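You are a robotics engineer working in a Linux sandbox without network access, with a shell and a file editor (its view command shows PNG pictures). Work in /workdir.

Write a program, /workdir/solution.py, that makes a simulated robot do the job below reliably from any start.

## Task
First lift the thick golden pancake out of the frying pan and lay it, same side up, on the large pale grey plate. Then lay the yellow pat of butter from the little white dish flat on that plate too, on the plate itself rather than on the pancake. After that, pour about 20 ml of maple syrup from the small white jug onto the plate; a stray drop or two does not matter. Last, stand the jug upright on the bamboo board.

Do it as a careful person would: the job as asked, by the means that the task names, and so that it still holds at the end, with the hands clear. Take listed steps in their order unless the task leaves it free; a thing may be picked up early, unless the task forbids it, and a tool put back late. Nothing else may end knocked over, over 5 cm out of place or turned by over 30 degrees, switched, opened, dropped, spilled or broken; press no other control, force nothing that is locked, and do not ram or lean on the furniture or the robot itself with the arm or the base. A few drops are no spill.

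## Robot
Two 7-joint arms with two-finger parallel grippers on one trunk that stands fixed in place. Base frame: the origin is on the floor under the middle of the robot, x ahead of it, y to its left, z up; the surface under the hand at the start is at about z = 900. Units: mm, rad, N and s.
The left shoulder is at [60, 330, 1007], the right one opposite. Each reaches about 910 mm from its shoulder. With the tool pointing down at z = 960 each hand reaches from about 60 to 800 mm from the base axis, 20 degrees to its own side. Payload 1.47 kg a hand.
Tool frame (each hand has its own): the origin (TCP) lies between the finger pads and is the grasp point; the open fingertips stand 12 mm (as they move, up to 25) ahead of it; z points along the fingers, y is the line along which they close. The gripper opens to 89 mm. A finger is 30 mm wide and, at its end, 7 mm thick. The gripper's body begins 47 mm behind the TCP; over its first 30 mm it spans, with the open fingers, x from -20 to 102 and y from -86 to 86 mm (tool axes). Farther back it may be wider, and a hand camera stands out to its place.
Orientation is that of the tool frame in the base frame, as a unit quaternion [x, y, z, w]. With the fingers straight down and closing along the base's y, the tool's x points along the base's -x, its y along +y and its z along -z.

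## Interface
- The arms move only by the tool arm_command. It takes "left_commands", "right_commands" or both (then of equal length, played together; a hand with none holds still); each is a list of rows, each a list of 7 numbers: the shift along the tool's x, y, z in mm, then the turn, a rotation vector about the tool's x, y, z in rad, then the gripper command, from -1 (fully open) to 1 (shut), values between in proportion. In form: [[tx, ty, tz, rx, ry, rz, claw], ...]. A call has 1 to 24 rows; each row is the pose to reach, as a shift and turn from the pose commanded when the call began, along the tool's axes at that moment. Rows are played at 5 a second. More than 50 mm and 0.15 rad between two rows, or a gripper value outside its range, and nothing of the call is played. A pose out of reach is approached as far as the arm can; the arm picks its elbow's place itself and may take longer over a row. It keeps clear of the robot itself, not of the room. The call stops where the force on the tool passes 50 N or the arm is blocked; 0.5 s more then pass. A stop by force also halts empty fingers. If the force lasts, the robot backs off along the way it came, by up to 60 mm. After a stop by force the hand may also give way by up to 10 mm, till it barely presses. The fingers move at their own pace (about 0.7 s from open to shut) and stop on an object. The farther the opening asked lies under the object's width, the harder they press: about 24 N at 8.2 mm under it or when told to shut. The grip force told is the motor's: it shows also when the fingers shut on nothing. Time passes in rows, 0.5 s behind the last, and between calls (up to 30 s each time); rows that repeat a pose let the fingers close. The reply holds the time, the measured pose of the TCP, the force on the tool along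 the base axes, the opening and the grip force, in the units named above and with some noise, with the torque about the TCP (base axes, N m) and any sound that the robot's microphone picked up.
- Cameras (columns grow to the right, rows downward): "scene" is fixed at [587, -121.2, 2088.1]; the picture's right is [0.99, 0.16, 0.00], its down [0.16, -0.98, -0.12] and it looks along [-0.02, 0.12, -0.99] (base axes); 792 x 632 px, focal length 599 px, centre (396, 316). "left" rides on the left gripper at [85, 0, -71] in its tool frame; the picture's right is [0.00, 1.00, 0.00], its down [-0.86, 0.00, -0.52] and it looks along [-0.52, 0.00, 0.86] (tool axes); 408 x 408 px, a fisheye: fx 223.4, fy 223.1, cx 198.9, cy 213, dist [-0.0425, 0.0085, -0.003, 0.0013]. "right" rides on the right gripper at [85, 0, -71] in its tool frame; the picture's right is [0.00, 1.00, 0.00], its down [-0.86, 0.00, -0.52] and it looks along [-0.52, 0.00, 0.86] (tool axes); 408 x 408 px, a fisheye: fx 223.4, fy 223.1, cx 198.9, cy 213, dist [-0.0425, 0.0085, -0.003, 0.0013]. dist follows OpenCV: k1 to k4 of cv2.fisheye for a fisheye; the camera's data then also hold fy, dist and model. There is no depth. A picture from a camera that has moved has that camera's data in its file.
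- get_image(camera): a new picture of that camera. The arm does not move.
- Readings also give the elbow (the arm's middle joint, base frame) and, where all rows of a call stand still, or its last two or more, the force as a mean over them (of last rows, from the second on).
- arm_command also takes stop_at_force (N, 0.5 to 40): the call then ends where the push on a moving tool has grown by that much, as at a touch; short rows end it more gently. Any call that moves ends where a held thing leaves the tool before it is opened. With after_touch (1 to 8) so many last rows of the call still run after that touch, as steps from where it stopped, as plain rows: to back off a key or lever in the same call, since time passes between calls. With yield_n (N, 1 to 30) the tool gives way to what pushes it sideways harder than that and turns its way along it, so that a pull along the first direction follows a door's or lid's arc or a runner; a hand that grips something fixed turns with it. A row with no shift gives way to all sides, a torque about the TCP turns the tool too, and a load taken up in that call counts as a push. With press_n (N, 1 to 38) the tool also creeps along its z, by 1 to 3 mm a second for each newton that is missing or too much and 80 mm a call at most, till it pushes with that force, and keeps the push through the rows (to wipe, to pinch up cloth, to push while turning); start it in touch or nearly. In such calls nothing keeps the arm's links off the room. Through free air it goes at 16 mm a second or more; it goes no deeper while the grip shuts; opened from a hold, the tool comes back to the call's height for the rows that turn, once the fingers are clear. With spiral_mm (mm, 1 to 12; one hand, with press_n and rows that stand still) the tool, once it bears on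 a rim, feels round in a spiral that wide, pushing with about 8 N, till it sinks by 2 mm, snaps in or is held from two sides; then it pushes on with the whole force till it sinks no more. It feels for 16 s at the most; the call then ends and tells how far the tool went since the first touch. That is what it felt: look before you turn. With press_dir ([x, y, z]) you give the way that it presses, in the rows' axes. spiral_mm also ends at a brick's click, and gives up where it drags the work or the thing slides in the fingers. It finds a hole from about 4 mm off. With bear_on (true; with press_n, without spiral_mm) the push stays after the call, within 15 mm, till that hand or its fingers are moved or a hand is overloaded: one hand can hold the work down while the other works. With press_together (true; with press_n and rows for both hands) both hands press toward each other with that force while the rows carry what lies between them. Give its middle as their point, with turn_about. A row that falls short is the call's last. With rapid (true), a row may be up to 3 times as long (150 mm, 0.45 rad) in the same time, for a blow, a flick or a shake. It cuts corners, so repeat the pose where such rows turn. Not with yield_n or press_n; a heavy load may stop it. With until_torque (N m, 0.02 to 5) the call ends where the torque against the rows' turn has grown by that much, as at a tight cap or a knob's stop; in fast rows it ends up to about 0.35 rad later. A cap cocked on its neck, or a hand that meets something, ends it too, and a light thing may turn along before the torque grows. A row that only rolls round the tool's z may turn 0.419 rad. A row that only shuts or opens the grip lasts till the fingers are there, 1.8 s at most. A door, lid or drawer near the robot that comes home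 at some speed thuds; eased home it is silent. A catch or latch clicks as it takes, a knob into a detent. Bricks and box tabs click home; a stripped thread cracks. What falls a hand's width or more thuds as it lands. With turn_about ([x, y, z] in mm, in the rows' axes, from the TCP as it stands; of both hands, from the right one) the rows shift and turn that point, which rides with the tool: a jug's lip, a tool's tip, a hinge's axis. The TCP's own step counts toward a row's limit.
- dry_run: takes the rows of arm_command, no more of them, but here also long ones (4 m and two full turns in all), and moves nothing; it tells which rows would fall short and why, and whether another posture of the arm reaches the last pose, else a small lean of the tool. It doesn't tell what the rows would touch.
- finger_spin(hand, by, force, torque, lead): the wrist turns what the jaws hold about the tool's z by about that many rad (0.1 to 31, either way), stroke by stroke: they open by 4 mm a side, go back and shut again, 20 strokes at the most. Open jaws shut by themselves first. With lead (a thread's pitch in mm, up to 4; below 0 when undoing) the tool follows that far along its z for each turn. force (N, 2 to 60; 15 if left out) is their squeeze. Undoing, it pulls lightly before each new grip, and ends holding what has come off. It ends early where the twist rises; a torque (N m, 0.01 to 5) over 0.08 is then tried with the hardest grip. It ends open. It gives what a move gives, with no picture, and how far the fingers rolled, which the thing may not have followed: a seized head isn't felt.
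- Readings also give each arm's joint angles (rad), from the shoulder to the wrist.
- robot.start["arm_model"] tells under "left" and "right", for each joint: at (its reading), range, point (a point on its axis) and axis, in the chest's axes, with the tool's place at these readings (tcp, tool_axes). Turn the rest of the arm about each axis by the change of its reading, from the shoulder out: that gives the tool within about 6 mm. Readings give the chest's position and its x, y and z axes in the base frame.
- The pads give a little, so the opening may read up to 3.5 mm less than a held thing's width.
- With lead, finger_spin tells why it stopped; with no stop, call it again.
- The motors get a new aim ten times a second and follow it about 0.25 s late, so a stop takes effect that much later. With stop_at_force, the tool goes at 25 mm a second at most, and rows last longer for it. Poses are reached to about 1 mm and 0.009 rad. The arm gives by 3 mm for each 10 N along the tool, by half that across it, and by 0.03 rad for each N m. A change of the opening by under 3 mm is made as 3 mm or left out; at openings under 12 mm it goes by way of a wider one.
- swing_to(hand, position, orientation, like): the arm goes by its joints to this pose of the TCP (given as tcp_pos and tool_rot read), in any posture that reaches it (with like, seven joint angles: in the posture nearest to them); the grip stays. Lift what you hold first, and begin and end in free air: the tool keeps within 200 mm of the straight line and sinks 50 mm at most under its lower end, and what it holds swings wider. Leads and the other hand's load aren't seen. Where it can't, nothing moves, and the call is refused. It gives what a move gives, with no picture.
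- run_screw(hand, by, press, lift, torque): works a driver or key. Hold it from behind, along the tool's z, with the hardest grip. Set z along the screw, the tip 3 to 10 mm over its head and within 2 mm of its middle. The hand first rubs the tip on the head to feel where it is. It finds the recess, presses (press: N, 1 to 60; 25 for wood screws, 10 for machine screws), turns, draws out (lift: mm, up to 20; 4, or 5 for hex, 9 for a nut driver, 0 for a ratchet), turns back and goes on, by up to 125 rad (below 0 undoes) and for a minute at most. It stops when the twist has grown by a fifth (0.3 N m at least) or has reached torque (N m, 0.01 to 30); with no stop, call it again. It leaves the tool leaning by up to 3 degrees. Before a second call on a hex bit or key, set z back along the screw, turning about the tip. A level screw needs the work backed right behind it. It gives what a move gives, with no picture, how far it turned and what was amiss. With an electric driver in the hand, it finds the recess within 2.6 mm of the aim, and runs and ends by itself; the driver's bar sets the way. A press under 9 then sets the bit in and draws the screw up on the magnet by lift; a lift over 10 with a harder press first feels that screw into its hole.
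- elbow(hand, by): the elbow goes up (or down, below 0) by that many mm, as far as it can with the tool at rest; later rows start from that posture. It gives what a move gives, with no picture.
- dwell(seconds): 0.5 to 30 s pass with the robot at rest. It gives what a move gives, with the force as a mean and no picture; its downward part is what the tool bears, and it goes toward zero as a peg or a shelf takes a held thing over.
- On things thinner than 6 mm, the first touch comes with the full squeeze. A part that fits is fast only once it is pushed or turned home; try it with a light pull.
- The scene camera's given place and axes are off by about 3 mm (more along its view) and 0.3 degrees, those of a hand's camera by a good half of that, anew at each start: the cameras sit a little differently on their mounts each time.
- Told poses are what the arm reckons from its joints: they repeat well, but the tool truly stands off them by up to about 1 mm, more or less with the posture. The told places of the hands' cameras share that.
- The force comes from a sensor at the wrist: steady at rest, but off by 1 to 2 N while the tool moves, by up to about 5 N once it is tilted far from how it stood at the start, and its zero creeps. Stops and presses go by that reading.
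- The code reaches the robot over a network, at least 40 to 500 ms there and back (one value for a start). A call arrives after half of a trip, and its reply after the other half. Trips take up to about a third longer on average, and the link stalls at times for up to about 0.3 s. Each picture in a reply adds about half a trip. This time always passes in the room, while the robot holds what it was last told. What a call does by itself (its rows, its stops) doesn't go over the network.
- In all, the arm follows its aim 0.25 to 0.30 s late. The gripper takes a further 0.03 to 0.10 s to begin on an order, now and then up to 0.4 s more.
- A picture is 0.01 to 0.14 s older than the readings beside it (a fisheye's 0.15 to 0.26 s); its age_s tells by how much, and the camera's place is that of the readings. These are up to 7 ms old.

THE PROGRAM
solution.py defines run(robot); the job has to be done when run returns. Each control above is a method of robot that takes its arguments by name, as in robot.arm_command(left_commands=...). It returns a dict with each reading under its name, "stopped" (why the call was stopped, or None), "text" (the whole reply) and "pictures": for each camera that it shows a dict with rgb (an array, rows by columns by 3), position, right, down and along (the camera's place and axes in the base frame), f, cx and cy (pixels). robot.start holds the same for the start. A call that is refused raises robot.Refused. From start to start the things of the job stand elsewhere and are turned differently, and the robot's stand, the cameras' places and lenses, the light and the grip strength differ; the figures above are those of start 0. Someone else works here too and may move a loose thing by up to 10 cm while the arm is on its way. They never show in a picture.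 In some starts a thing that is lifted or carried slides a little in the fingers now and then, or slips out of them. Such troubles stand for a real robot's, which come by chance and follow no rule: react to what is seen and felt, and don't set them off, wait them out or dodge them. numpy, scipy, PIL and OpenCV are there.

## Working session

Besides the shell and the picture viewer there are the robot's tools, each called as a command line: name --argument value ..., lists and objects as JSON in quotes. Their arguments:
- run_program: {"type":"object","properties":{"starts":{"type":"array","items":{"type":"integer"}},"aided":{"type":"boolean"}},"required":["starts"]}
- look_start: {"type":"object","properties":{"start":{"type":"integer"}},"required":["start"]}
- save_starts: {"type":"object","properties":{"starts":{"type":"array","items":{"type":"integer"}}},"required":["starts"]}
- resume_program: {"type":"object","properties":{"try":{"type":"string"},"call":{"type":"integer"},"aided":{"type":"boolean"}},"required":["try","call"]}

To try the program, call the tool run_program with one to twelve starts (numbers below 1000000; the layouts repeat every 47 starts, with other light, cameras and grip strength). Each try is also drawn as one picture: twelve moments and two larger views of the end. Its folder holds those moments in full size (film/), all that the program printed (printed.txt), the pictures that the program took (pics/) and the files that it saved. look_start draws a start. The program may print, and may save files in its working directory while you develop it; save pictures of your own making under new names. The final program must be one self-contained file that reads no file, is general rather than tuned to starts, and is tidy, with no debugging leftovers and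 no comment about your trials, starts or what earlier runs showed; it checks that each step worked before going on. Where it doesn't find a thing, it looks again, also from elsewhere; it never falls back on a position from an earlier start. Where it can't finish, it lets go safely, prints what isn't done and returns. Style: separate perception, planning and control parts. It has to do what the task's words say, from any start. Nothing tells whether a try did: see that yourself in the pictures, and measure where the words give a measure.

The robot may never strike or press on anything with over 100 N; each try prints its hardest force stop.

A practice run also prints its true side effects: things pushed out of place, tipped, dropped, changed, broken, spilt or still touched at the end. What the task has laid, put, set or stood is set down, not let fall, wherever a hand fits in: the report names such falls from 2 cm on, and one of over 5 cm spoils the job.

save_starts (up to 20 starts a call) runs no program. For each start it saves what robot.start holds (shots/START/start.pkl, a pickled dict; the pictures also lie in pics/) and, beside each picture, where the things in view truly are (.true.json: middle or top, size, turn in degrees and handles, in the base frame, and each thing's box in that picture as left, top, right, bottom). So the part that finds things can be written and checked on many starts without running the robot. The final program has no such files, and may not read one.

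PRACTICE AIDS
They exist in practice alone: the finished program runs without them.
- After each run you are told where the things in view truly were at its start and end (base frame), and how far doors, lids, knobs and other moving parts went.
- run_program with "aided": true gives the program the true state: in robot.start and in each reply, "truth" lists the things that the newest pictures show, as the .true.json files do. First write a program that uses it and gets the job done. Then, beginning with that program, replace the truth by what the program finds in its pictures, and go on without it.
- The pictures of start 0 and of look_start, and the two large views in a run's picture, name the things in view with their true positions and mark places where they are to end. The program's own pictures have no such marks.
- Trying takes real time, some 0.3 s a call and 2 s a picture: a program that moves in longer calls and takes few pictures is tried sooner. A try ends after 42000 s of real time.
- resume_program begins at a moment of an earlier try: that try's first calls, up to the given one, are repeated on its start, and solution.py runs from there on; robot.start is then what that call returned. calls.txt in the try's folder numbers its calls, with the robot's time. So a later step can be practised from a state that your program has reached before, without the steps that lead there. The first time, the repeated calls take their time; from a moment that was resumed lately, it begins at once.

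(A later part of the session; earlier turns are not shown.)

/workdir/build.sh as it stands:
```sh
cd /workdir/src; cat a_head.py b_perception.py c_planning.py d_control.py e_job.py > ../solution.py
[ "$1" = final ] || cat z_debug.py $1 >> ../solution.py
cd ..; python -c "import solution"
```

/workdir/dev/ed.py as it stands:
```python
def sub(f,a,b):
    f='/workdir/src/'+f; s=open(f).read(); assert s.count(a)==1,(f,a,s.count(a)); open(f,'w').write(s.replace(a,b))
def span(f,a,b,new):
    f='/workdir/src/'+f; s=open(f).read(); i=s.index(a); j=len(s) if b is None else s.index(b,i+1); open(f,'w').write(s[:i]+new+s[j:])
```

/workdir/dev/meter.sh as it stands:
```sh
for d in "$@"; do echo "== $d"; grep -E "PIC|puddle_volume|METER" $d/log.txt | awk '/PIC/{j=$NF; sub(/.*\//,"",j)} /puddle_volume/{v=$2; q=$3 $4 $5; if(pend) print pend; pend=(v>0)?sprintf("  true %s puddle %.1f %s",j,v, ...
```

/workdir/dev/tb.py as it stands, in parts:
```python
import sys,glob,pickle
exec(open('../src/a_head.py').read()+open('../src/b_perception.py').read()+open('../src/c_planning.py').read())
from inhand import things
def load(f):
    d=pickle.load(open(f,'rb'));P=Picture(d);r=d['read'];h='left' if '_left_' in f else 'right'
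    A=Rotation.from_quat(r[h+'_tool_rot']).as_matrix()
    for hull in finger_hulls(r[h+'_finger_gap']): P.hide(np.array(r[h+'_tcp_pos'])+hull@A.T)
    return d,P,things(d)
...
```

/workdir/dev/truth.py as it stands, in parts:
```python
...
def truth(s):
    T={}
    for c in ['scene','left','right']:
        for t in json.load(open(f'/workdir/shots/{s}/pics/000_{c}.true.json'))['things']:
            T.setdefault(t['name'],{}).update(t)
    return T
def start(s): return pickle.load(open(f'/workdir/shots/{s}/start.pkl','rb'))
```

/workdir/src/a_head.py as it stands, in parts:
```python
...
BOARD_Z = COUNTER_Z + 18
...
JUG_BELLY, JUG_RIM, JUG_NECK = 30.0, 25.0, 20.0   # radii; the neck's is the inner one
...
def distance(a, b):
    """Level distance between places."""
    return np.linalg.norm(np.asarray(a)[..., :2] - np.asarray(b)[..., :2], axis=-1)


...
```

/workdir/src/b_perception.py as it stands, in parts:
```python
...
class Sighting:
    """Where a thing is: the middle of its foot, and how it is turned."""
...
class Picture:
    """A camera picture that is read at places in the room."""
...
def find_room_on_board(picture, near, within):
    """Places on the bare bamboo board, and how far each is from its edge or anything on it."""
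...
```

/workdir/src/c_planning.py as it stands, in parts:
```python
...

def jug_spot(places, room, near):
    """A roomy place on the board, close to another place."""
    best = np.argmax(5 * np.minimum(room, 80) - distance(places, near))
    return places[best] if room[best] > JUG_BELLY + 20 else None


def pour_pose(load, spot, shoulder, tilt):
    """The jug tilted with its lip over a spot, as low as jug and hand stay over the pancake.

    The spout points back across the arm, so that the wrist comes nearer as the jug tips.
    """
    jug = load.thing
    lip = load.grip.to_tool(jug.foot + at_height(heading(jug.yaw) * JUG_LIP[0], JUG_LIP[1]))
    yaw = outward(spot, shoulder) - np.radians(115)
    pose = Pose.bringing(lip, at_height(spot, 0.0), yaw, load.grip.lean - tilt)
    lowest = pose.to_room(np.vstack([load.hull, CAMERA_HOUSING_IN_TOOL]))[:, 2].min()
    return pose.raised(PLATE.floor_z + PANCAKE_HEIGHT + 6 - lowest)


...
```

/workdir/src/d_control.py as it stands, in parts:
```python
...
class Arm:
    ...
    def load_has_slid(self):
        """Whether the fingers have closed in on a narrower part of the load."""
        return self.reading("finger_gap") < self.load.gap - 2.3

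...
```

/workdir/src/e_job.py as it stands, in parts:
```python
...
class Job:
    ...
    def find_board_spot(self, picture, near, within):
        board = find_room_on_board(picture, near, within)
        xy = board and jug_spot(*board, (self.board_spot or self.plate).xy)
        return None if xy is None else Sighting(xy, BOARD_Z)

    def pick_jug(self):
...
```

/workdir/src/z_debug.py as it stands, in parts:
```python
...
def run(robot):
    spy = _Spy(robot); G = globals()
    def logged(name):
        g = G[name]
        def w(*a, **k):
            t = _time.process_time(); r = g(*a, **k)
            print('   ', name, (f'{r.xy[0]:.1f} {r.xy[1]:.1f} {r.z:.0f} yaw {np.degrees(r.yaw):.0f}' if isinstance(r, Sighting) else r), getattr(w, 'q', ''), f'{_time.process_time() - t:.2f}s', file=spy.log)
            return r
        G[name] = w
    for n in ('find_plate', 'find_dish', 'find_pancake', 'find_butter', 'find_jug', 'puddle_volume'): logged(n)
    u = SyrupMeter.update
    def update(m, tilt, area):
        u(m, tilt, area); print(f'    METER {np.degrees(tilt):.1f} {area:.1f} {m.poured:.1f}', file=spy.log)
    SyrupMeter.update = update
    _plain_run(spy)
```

run_program --starts '[1,10,12,13,14,21]' --aided true

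```text
start 1: the program ran to its end; ended at 206 s after 116 calls; force stops 0; side effects: none; picture: runs/020_start1/film.png
truly, at the start (base frame, mm): golden pancake middle [799.0, 359.0, 960.0]; serving plate middle [440.0, 150.0, 912.0], turned -90.0 degrees; butter pat middle [420.0, 350.0, 914.0]; syrup jug middle [420.0, -37.0, 940.0], turned -50.0 degrees; bamboo board top [712.0, -160.0, 918.0], turned -90.0 degrees; butter dish middle [420.0, 350.0, 910.0], turned -90.0 degrees
truly, at the end (base frame, mm): golden pancake middle [483.0, 166.0, 922.0]; serving plate middle [440.0, 150.0, 912.0], turned -90.0 degrees; butter pat middle [394.0, 191.0, 912.0]; syrup jug middle [635.0, 6.0, 958.0], turned -149.0 degrees; bamboo board top [712.0, -160.0, 918.0], turned -90.0 degrees; butter dish middle [420.0, 350.0, 910.0], turned -90.0 degrees; back left knob middle [627.0, 525.0, 916.0], turned to 0.0 degrees (shut 0.0, open 160.0); oven temperature dial middle [287.0, 315.0, 806.0], turned to 0.0 degrees (shut 0.0, open 260.0); back right knob middle [627.0, 445.0, 916.0], turned to 0.0 degrees (shut 0.0, open 160.0); small dark pancake middle [642.0, -528.0, 929.0]; front left knob middle [627.0, 605.0, 916.0], turned to 0.0 degrees (shut 0.0, open 160.0)
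truly, parts that move: oven mode dial turns from 0 (shut) to 270 (open) degrees: 0 at the start, 0 to 0 on the way, 0 at the end; back left knob turns from 0 (shut) to 160 (open) degrees: 0 at the start, 0 to 0 on the way, 0 at the end; oven temperature dial turns from 0 (shut) to 260 (open) degrees: 0 at the start, 0 to 0 on the way, 0 at the end; back right knob turns from 0 (shut) to 160 (open) degrees: 0 at the start, 0 to 0 on the way, 0 at the end; front left knob turns from 0 (shut) to 160 (open) degrees: 0 at the start, 0 to 0 on the way, 0 at the end; front right knob turns from 0 (shut) to 160 (open) degrees: 0 at the start, 0 to 0 on the way, 0 at the end; top kitchen unit drawer slides from 0 (shut) to 475 (open) mm: 0 at the start, 0 to 0 on the way, 0 at the end; second kitchen unit drawer slides from 0 (shut) to 475 (open) mm: 0 at the start, 0 to 0 on the way, 0 at the end
Poured about 20 ml of syrup.
All done.

start 10: the program ran to its end; ended at 180 s after 116 calls; force stops 0; side effects: none; picture: runs/020_start10/film.png
truly, at the start (base frame, mm): golden pancake middle [749.0, 359.0, 960.0]; serving plate middle [390.0, 150.0, 912.0], turned -90.0 degrees; butter pat middle [370.0, 350.0, 914.0]; syrup jug middle [422.0, -169.0, 940.0], turned 125.0 degrees; bamboo board top [662.0, -160.0, 918.0], turned -90.0 degrees; butter dish middle [370.0, 350.0, 910.0], turned -90.0 degrees; front right knob middle [577.0, 365.0, 916.0], turned to 0.0 degrees (shut 0.0, open 160.0); bamboo board middle [662.0, -160.0, 909.0], turned -90.0 degrees; back right knob middle [577.0, 445.0, 916.0], turned to 0.0 degrees (shut 0.0, open 160.0); top kitchen unit drawer middle [497.0, -92.0, 778.0], slid to 0.0 (shut 0.0, open 475.0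); fork middle [650.0, -202.0, 929.0], turned -2.0 degrees; oven temperature dial middle [237.0, 315.0, 806.0], turned to 0.0 degrees (shut 0.0, open 260.0); back left knob middle [577.0, 525.0, 916.0], turned to 0.0 degrees (shut 0.0, open 160.0); spoon middle [650.0, -245.0, 927.0], turned 1.0 degrees
truly, at the end (base frame, mm): golden pancake middle [433.0, 165.0, 922.0]; serving plate middle [390.0, 150.0, 912.0], turned -90.0 degrees; butter pat middle [339.0, 194.0, 912.0]; syrup jug middle [587.0, -1.0, 958.0], turned -150.0 degrees; bamboo board top [662.0, -160.0, 918.0], turned -90.0 degrees; butter dish middle [370.0, 350.0, 910.0], turned -90.0 degrees; back left knob middle [577.0, 525.0, 916.0], turned to 0.0 degrees (shut 0.0, open 160.0); small dark pancake middle [592.0, -528.0, 929.0]; back right knob middle [577.0, 445.0, 916.0], turned to 0.0 degrees (shut 0.0, open 160.0); front left knob middle [577.0, 605.0, 916.0], turned to 0.0 degrees (shut 0.0, open 160.0); front right knob middle [577.0, 365.0, 916.0], turned to 0.0 degrees (shut 0.0, open 160.0)
truly, parts that move: front right knob turns from 0 (shut) to 160 (open) degrees: 0 at the start, 0 to 0 on the way, 0 at the end; back right knob turns from 0 (shut) to 160 (open) degrees: 0 at the start, 0 to 0 on the way, 0 at the end; top kitchen unit drawer slides from 0 (shut) to 475 (open) mm: 0 at the start, 0 to 0 on the way, 0 at the end; oven temperature dial turns from 0 (shut) to 260 (open) degrees: 0 at the start, 0 to 0 on the way, 0 at the end; back left knob turns from 0 (shut) to 160 (open) degrees: 0 at the start, 0 to 0 on the way, 0 at the end; front left knob turns from 0 (shut) to 160 (open) degrees: 0 at the start, 0 to 0 on the way, 0 at the end; oven mode dial turns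 from 0 (shut) to 270 (open) degrees: 0 at the start, 0 to 0 on the way, 0 at the end; oven door turns from 0 (shut) to 88 (open) degrees: -0 at the start, -0 to -0 on the way, -0 at the end
Poured about 20 ml of syrup.
All done.

start 12: the program ran to its end; ended at 172 s after 116 calls; force stops 0; side effects: none; picture: runs/020_start12/film.png
truly, at the start (base frame, mm): golden pancake middle [749.0, 309.0, 960.0]; serving plate middle [390.0, 100.0, 912.0], turned -90.0 degrees; butter pat middle [370.0, 300.0, 914.0]; syrup jug middle [345.0, -119.0, 940.0], turned -45.0 degrees; bamboo board top [662.0, -210.0, 918.0], turned -90.0 degrees; butter dish middle [370.0, 300.0, 910.0], turned -90.0 degrees; front right knob middle [577.0, 315.0, 916.0], turned to 0.0 degrees (shut 0.0, open 160.0); oven temperature dial middle [237.0, 265.0, 806.0], turned to 0.0 degrees (shut 0.0, open 260.0); back right knob middle [577.0, 395.0, 916.0], turned to 0.0 degrees (shut 0.0, open 160.0); bamboo board middle [662.0, -210.0, 909.0], turned -90.0 degrees; top kitchen unit drawer middle [497.0, -142.0, 778.0], slid to 0.0 (shut 0.0, open 475.0)
truly, at the end (base frame, mm): golden pancake middle [433.0, 116.0, 922.0]; serving plate middle [390.0, 100.0, 912.0], turned -90.0 degrees; butter pat middle [342.0, 141.0, 912.0]; syrup jug middle [587.0, -47.0, 958.0], turned -148.0 degrees; bamboo board top [662.0, -210.0, 918.0], turned -90.0 degrees; butter dish middle [370.0, 300.0, 910.0], turned -90.0 degrees; back left knob middle [577.0, 475.0, 916.0], turned to 0.0 degrees (shut 0.0, open 160.0); front left knob middle [577.0, 555.0, 916.0], turned to 0.0 degrees (shut 0.0, open 160.0); small dark pancake middle [592.0, -578.0, 929.0];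 back right knob middle [577.0, 395.0, 916.0], turned to 0.0 degrees (shut 0.0, open 160.0); oven mode dial middle [237.0, 605.0, 806.0], turned to 0.0 degrees (shut 0.0, open 270.0); front right knob middle [577.0, 315.0, 916.0], turned to 0.0 degrees (shut 0.0, open 160.0)
truly, parts that move: front right knob turns from 0 (shut) to 160 (open) degrees: 0 at the start, 0 to 0 on the way, 0 at the end; oven temperature dial turns from 0 (shut) to 260 (open) degrees: 0 at the start, 0 to 0 on the way, 0 at the end; back right knob turns from 0 (shut) to 160 (open) degrees: 0 at the start, 0 to 0 on the way, 0 at the end; top kitchen unit drawer slides from 0 (shut) to 475 (open) mm: 0 at the start, 0 to 0 on the way, 0 at the end; back left knob turns from 0 (shut) to 160 (open) degrees: 0 at the start, 0 to 0 on the way, 0 at the end; front left knob turns from 0 (shut) to 160 (open) degrees: 0 at the start, 0 to 0 on the way, 0 at the end; oven mode dial turns from 0 (shut) to 270 (open) degrees: 0 at the start, 0 to 0 on the way, 0 at the end
Poured about 19 ml of syrup.
All done.

start 13: the program ran to its end; ended at 255 s after 145 calls; force stops 0; side effects: none; picture: runs/020_start13/film.png
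truly, at the start (base frame, mm): golden pancake middle [749.0, 409.0, 960.0]; serving plate middle [390.0, 200.0, 912.0], turned -90.0 degrees; butter pat middle [370.0, 400.0, 914.0]; syrup jug middle [323.0, 9.0, 940.0], turned -12.0 degrees; bamboo board top [662.0, -110.0, 918.0], turned -90.0 degrees; bamboo board middle [662.0, -110.0, 909.0], turned -90.0 degrees; fork middle [650.0, -152.0, 929.0], turned -2.0 degrees; top kitchen unit drawer middle [497.0, -42.0, 778.0], slid to 0.0 (shut 0.0, open 475.0); butter dish middle [370.0, 400.0, 910.0], turned -90.0 degrees; spoon middle [650.0, -195.0, 927.0], turned 1.0 degrees
truly, at the end (base frame, mm): golden pancake middle [432.0, 218.0, 922.0]; serving plate middle [390.0, 200.0, 912.0], turned -90.0 degrees; butter pat middle [340.0, 247.0, 912.0]; syrup jug middle [583.0, 45.0, 958.0], turned -139.0 degrees; bamboo board top [662.0, -110.0, 918.0], turned -90.0 degrees; butter dish middle [370.0, 400.0, 910.0], turned -90.0 degrees; back right knob middle [577.0, 495.0, 916.0], turned to 0.0 degrees (shut 0.0, open 160.0); small dark pancake middle [592.0, -478.0, 929.0]; back left knob middle [577.0, 575.0, 916.0], turned to 0.0 degrees (shut 0.0, open 160.0); front right knob middle [577.0, 415.0, 916.0], turned to 0.0 degrees (shut 0.0, open 160.0); front left knob middle [577.0, 655.0, 916.0], turned to 0.0 degrees (shut 0.0, open 160.0)
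truly, parts that move: top kitchen unit drawer slides from 0 (shut) to 475 (open) mm: 0 at the start, 0 to 0 on the way, 0 at the end; back right knob turns from 0 (shut) to 160 (open) degrees: 0 at the start, 0 to 0 on the way, 0 at the end; back left knob turns from 0 (shut) to 160 (open) degrees: 0 at the start, 0 to 0 on the way, 0 at the end; front right knob turns from 0 (shut) to 160 (open) degrees: 0 at the start, 0 to 0 on the way, 0 at the end; oven temperature dial turns from 0 (shut) to 260 (open) degrees: 0 at the start, 0 to 0 on the way, 0 at the end; front left knob turns from 0 (shut) to 160 (open) degrees: 0 at the start, 0 to 0 on the way, 0 at the end; oven mode dial turns from 0 (shut) to 270 (open) degrees: 0 at the start, 0 to 0 on the way, 0 at the end
Could not pour the syrup at this attempt: the load slipped
Could not pour the syrup at this attempt: the load slipped
Poured about 20 ml of syrup.
All done.

start 14: the program ran to its end; ended at 185 s after 111 calls; force stops 0; side effects: none; picture: runs/020_start14/film.png
truly, at the start (base frame, mm): golden pancake middle [799.0, 359.0, 960.0]; serving plate middle [440.0, 150.0, 912.0], turned -90.0 degrees; butter pat middle [420.0, 350.0, 914.0]; syrup jug middle [405.0, -261.0, 940.0], turned 20.0 degrees; bamboo board top [712.0, -160.0, 918.0], turned -90.0 degrees; butter dish middle [420.0, 350.0, 910.0], turned -90.0 degrees
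truly, at the end (base frame, mm): golden pancake middle [483.0, 165.0, 922.0]; serving plate middle [440.0, 150.0, 912.0], turned -90.0 degrees; butter pat middle [394.0, 192.0, 912.0]; syrup jug middle [632.0, -1.0, 958.0], turned -152.0 degrees; bamboo board top [712.0, -160.0, 918.0], turned -90.0 degrees; butter dish middle [420.0, 350.0, 910.0], turned -90.0 degrees; oven mode dial middle [287.0, 655.0, 806.0], turned to 0.0 degrees (shut 0.0, open 270.0); back left knob middle [627.0, 525.0, 916.0], turned to 0.0 degrees (shut 0.0, open 160.0); oven temperature dial middle [287.0, 315.0, 806.0], turned to 0.0 degrees (shut 0.0, open 260.0); back right knob middle [627.0, 445.0, 916.0], turned to 0.0 degrees (shut 0.0, open 160.0); small dark pancake middle [642.0, -528.0, 929.0]; front left knob middle [627.0, 605.0, 916.0], turned to 0.0 degrees (shut 0.0, open 160.0)
truly, parts that move: oven mode dial turns from 0 (shut) to 270 (open) degrees: 0 at the start, 0 to 0 on the way, 0 at the end; back left knob turns from 0 (shut) to 160 (open) degrees: 0 at the start, 0 to 0 on the way, 0 at the end; oven temperature dial turns from 0 (shut) to 260 (open) degrees: 0 at the start, 0 to 0 on the way, 0 at the end; back right knob turns from 0 (shut) to 160 (open) degrees: 0 at the start, 0 to 0 on the way, 0 at the end; front left knob turns from 0 (shut) to 160 (open) degrees: 0 at the start, 0 to 0 on the way, 0 at the end; front right knob turns from 0 (shut) to 160 (open) degrees: 0 at the start, 0 to 0 on the way, 0 at the end; top kitchen unit drawer slides from 0 (shut) to 475 (open) mm: 0 at the start, 0 to 0 on the way, 0 at the end; second kitchen unit drawer slides from 0 (shut) to 475 (open) mm: 0 at the start, 0 to 0 on the way, 0 at the end
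Poured about 20 ml of syrup.
All done.

start 21: the program ran to its end; ended at 172 s after 113 calls; force stops 0; side effects: none; picture: runs/020_start21/film.png
truly, at the start (base frame, mm): golden pancake middle [749.0, 409.0, 960.0]; serving plate middle [359.0, 177.0, 912.0], turned -8.0 degrees; butter pat middle [370.0, 400.0, 914.0]; syrup jug middle [360.0, -214.0, 940.0], turned 174.0 degrees; bamboo board top [662.0, -110.0, 918.0], turned -90.0 degrees; butter dish middle [370.0, 400.0, 910.0], turned -90.0 degrees; front right knob middle [577.0, 415.0, 916.0], turned to 0.0 degrees (shut 0.0, open 160.0); oven temperature dial middle [237.0, 365.0, 806.0], turned to 0.0 degrees (shut 0.0, open 260.0); back right knob middle [577.0, 495.0, 916.0], turned to 0.0 degrees (shut 0.0, open 160.0)
truly, at the end (base frame, mm): golden pancake middle [402.0, 196.0, 922.0]; serving plate middle [359.0, 177.0, 912.0], turned -8.0 degrees; butter pat middle [319.0, 215.0, 912.0]; syrup jug middle [580.0, 53.0, 958.0], turned -145.0 degrees; bamboo board top [662.0, -110.0, 918.0], turned -90.0 degrees; butter dish middle [370.0, 400.0, 910.0], turned -90.0 degrees; back right knob middle [577.0, 495.0, 916.0], turned to 0.0 degrees (shut 0.0, open 160.0); small dark pancake middle [592.0, -478.0, 929.0]; back left knob middle [577.0, 575.0, 916.0], turned to 0.0 degrees (shut 0.0, open 160.0); front right knob middle [577.0, 415.0, 916.0], turned to 0.0 degrees (shut 0.0, open 160.0); oven temperature dial middle [237.0, 365.0, 806.0], turned to 0.0 degrees (shut 0.0, open 260.0); front left knob middle [577.0, 655.0, 916.0], turned to 0.0 degrees (shut 0.0, open 160.0); oven mode dial middle [237.0, 705.0, 806.0], turned to 0.0 degrees (shut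 0.0, open 270.0)
truly, parts that move: front right knob turns from 0 (shut) to 160 (open) degrees: 0 at the start, 0 to 0 on the way, 0 at the end; oven temperature dial turns from 0 (shut) to 260 (open) degrees: 0 at the start, 0 to 0 on the way, 0 at the end; back right knob turns from 0 (shut) to 160 (open) degrees: 0 at the start, 0 to 0 on the way, 0 at the end; back left knob turns from 0 (shut) to 160 (open) degrees: 0 at the start, 0 to 0 on the way, 0 at the end; front left knob turns from 0 (shut) to 160 (open) degrees: 0 at the start, 0 to 0 on the way, 0 at the end; oven mode dial turns from 0 (shut) to 270 (open) degrees: 0 at the start, 0 to 0 on the way, 0 at the end; top kitchen unit drawer slides from 0 (shut) to 475 (open) mm: 0 at the start, 0 to 0 on the way, 0 at the end; second kitchen unit drawer slides from 0 (shut) to 475 (open) mm: 0 at the start, 0 to 0 on the way, 0 at the end
Poured about 20 ml of syrup.
All done.
```

```bash
cd /workdir; bash dev/meter.sh runs/020_start*; awk '/pick_jug/{f=1} f' runs/020_start13/log.txt | sed -e 's/pancake=.*jug=/jug=/' | head -48 | cut -c1-110; awk '/set_jug_on_board/{f=1} f' runs/020_start1/log.txt | sed -e 's/pancake=.*jug=/jug=/'| cut -c1-120; grep -h "find_jug.* 918" runs/020*/log.txt
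```

```text
== runs/020_start1
  true 61 puddle 1.8 (1687,1687,1.04) cmd 3.0 meter 4.2
  true 64 puddle 8.3 (3713,3827,2.16) cmd 3.0 meter 10.8
  true 67 puddle 16.4 (4929,5458,3.01) cmd 3.0 meter 18.1
  true 68 puddle 18.4 (5020,5844,3.15) cmd 0.8 meter 20.3
== runs/020_start10
  true 64 puddle 3.7 (1773,1773,2.07) cmd 3.0 meter 6.1
  true 67 puddle 8.9 (3380,3464,2.58) cmd 3.0 meter 12.3
  true 70 puddle 18.3 (4438,4899,3.74) cmd 3.0 meter 19.7
== runs/020_start12
  true 64 puddle 4.0 (2474,2474,1.62) cmd 3.0 meter 6.4
  true 67 puddle 8.2 (3649,3738,2.2) cmd 3.0 meter 12.2
  true 70 puddle 16.9 (4778,5202,3.24) cmd 3.0 meter 19.1
== runs/020_start13
  true 59 puddle 1.1 (848,848,1.27) cmd 3.0 meter 3.5
  true 62 puddle 8.0 (3295,3337,2.41) cmd 3.0 meter 10.3
  true 65 puddle 15.0 (4452,4795,3.13) cmd 3.0 meter 17.3
  true 66 puddle 17.3 (4583,5070,3.42) cmd 1.2 meter 19.9
== runs/020_start14
  true 58 puddle 3.1 (1887,1886,1.65) cmd 3.0 meter 5.5
  true 61 puddle 10.6 (3912,4105,2.58) cmd 3.0 meter 12.6
  true 64 puddle 18.8 (4898,5510,3.41) cmd 3.0 meter 20.1
== runs/020_start21
  true 61 puddle 5.5 (2559,2559,2.15) cmd 3.0 meter 7.9
  true 64 puddle 13.9 (4542,4911,2.83) cmd 3.0 meter 15.3
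  true 66 puddle 17.2 (4692,5418,3.18) cmd 2.1 meter 19.8
56 86.6 rest<pick_jug l 300 500 1197 Fz -0.1 gap 88.7 0.0 
    find_jug 307.4 5.4 900 yaw 167 [0.55, 0.28, 0.27, 0.21] 0.15s
57 92.4 travel<pick_jug r 360 -5 1034 Fz 0.3 gap 88.7 0.1 
58 93.5 travel<pick_jug r 363 -8 1034 Fz 0.4 gap 88.7 0.0 
59 PIC 17 right jug=323,9,940/0
    find_jug 305.5 11.3 900 yaw 166 [0.72, 0.32, 0.3, 0.3] 0.09s
60 95.2 travel<pick_jug r 359 -1 1034 Fz 0.2 gap 88.7 0.0 
61 PIC 18 right jug=323,9,940/0
    find_jug 305.3 11.4 900 yaw 167 [0.72, 0.31, 0.29, 0.29] 0.09s
62 97.0 set_gap<pick_jug r 359 -1 1034 Fz 0.1 gap 76.0 0.0 
63 98.5 pick_jug<pour_syrup r 313 10 1018 Fz -0.4 gap 76.0 0.1 
64 102.4 pick_jug<pour_syrup r 312 10 942 Fz 0.4 gap 76.0 0.1 
65 104.4 set_gap<pick_jug r 312 10 942 Fz 0.7 gap 59.2 26.2 
66 106.6 pick_jug<pour_syrup r 312 9 1011 Fz -0.2 gap 14.4 3.2 ): the held thing left the tool; the commanded 
67 108.0 wait<feels_something r 312 10 1011 Fz 0.2 gap 0.0 15.0 
68 109.3 wait<feels_something r 312 10 1011 Fz 0.2 gap 0.0 15.0 
69 110.7 wait<feels_something r 312 10 1011 Fz 0.1 gap 0.0 15.1 
70 112.3 set_gap<recover r 312 10 1011 Fz 0.1 gap 88.7 0.0 
71 113.4 rise<recover r 312 10 1030 Fz 0.0 gap 88.7 0.0 
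72 115.1 travel<pick_jug r 360 -1 1034 Fz 0.2 gap 88.7 0.1 
73 PIC 19 right jug=317,11,940/0
    find_jug 298.8 12.9 900 yaw 170 [0.74, 0.32, 0.3, 0.3] 0.10s
74 116.7 travel<pick_jug r 353 3 1034 Fz 0.0 gap 88.7 0.0 
75 PIC 20 right jug=317,11,940/0
    find_jug 299.5 12.7 900 yaw 170 [0.72, 0.33, 0.32, 0.32] 0.10s
76 118.5 set_gap<pick_jug r 353 3 1034 Fz -0.2 gap 75.6 0.0 
77 120.0 pick_jug<pour_syrup r 307 11 1017 Fz 0.2 gap 75.6 0.1 
78 123.8 pick_jug<pour_syrup r 307 12 942 Fz 0.2 gap 75.6 0.1 
79 125.8 set_gap<pick_jug r 307 12 943 Fz 0.2 gap 59.6 26.1 
80 128.6 pick_jug<pour_syrup r 306 12 1027 Fz 0.4 gap 0.0 21.7 ): the held thing left the tool; the commanded 
81 130.0 wait<feels_something r 306 12 1027 Fz 0.1 gap 0.0 20.9 
82 131.4 wait<feels_something r 306 12 1027 Fz 0.2 gap 0.0 21.5 
83 132.8 wait<feels_something r 306 12 1027 Fz 0.1 gap 0.0 20.9 
84 134.8 set_gap<recover r 306 12 1027 Fz 0.1 gap 88.4 0.0 
85 136.5 travel<pick_jug r 355 3 1034 Fz 0.3 gap 88.7 0.1 
86 PIC 21 right jug=311,11,940/0
    find_jug 293.3 12.4 900 yaw 169 [0.73, 0.36, 0.33, 0.32] 0.12s
87 138.1 travel<pick_jug r 347 2 1034 Fz 0.0 gap 88.4 0.1 
88 PIC 22 right jug=311,11,940/0
    find_jug 293.5 12.6 900 yaw 169 [0.75, 0.36, 0.31, 0.29] 0.12s
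89 140.0 set_gap<pick_jug r 347 2 1034 Fz -0.1 gap 75.6 0.2 
90 141.5 pick_jug<pour_syrup r 301 12 1017 Fz 0.3 gap 75.6 0.0 
91 145.3 pick_jug<pour_syrup r 300 11 942 Fz 0.4 gap 75.6 0.0 
92 147.3 set_gap<pick_jug r 300 11 943 Fz 0.1 gap 59.6 25.8 
93 149.9 pick_jug<pour_syrup r 300 11 1027 Fz -3.2 gap 59.6 26.2 
94 155.6 approach<bring r 315 78 1027 Fz -3.3 gap 59.6 25.2 
95 156.6 approach<bring r 315 81 1027 Fz -3.1 gap 59.6 26.1 
96 PIC 23 right jug=311,73,1025/1
109 191.9 set_jug_on_board<stand_jug r 640 8 1026 Fz -2.8 gap 59.5 20.7 
110 195.9 set_down<set_jug_on_board r 640 9 960 Fz -1.5 gap 59.5 20.7 ): the force on the tool changed by as much as 
111 197.3 set_gap<set_down r 640 9 960 Fz 0.1 gap 88.7 0.1 
112 200.2 set_down<set_jug_on_board r 640 9 1060 Fz -0.1 gap 88.7 0.1 
113 201.8 travel<stand_jug r 598 -17 1052 Fz 0.4 gap 88.7 0.2 
114 PIC 33 right jug=635,6,958/0
    find_jug 648.2 12.0 918 yaw 30 [0.77] 0.03s
115 203.7 rise<rest r 598 -16 1100 Fz 0.0 gap 88.7 0.0 
116 205.6 rest r 300 -500 1196 Fz 0.0 gap 88.7 0.0 
    find_jug 648.2 12.0 918 yaw 30 [0.77] 0.03s
    find_jug 598.1 6.6 918 yaw 30 [0.84] 0.03s
    find_jug 600.7 -40.7 918 yaw 31 [0.78] 0.03s
    find_jug 593.8 55.1 918 yaw 41 [0.79] 0.03s
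    find_jug 645.6 7.4 918 yaw 27 [0.84] 0.03s
    find_jug 591.5 61.2 918 yaw 36 [0.91] 0.03s
```

View /workdir/runs/020_start13/film.png

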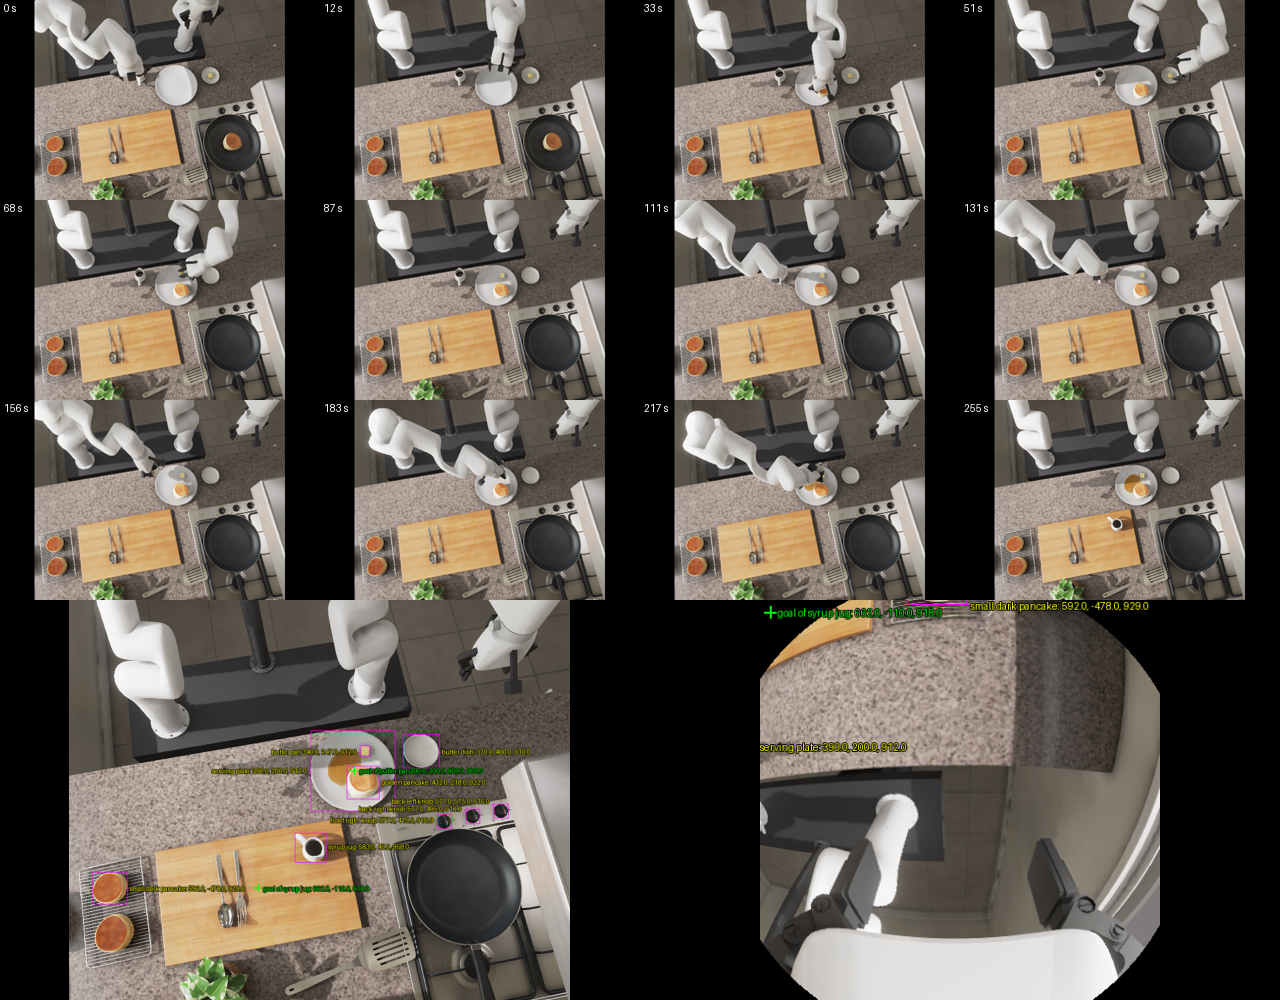

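```bash
cd /workdir/dev; python - <<'E'
from ed import *
span('c_planning.py','def jug_spot','def pour_pose','''def jug_spot(places, room, chosen):
    """A roomy place on the board, close to the one chosen before or else to the board's middle."""
    near = chosen.xy if chosen else places.mean(axis=0)
    best = np.argmax(5 * np.minimum(room, 75) - distance(places, near))
    return Sighting(places[best], BOARD_Z) if room[best] > JUG_BELLY + 20 else None


''')
sub('e_job.py','''        xy = board and jug_spot(*board, (self.board_spot or self.plate).xy)
        return None if xy is None else Sighting(xy, BOARD_Z)
''','''        return board and jug_spot(*board, self.board_spot)
''')
sub('d_control.py','self.load.gap - 2.3','self.load.gap - 2.0')
sub('z_debug.py',"'puddle_volume')","'puddle_volume', 'jug_spot')")
E
bash ../build.sh; cat > t4.py <<'E'
from tb import *
from truth import *
o=[]
for s in range(35):
    T=truth(s);P=Picture(start(s)['pictures']['scene']);b=find_room_on_board(P,[460,-198],520);j=b and jug_spot(*b,None)
    t=T['bamboo board'];o.append(j and (j.xy-np.array(t.get('centre',t.get('top'))[:2])).astype(int).tolist())
print(o)
E
python t4.py
```

```text
[[-8, 33], [-7, 30], [34, 48], [-20, 36], [-7, 33], [-5, 37], [-11, 37], [-7, 32], [-5, 42], [-11, 33], [-5, 30], [-6, 45], [-2, 32], [-11, 28], [-7, 33], [-2, 36], [-7, 39], [-11, 33], [-5, 34], [-5, 35], [25, 35], [-8, 37], [5, 33], [-8, 35], [-5, 37], [5, 39], [-2, 26], [-1, 35], [-8, 31], [-8, 27], [-8, 40], [4, 36], [-11, 34], [-8, 38], [-5, 29]]
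```

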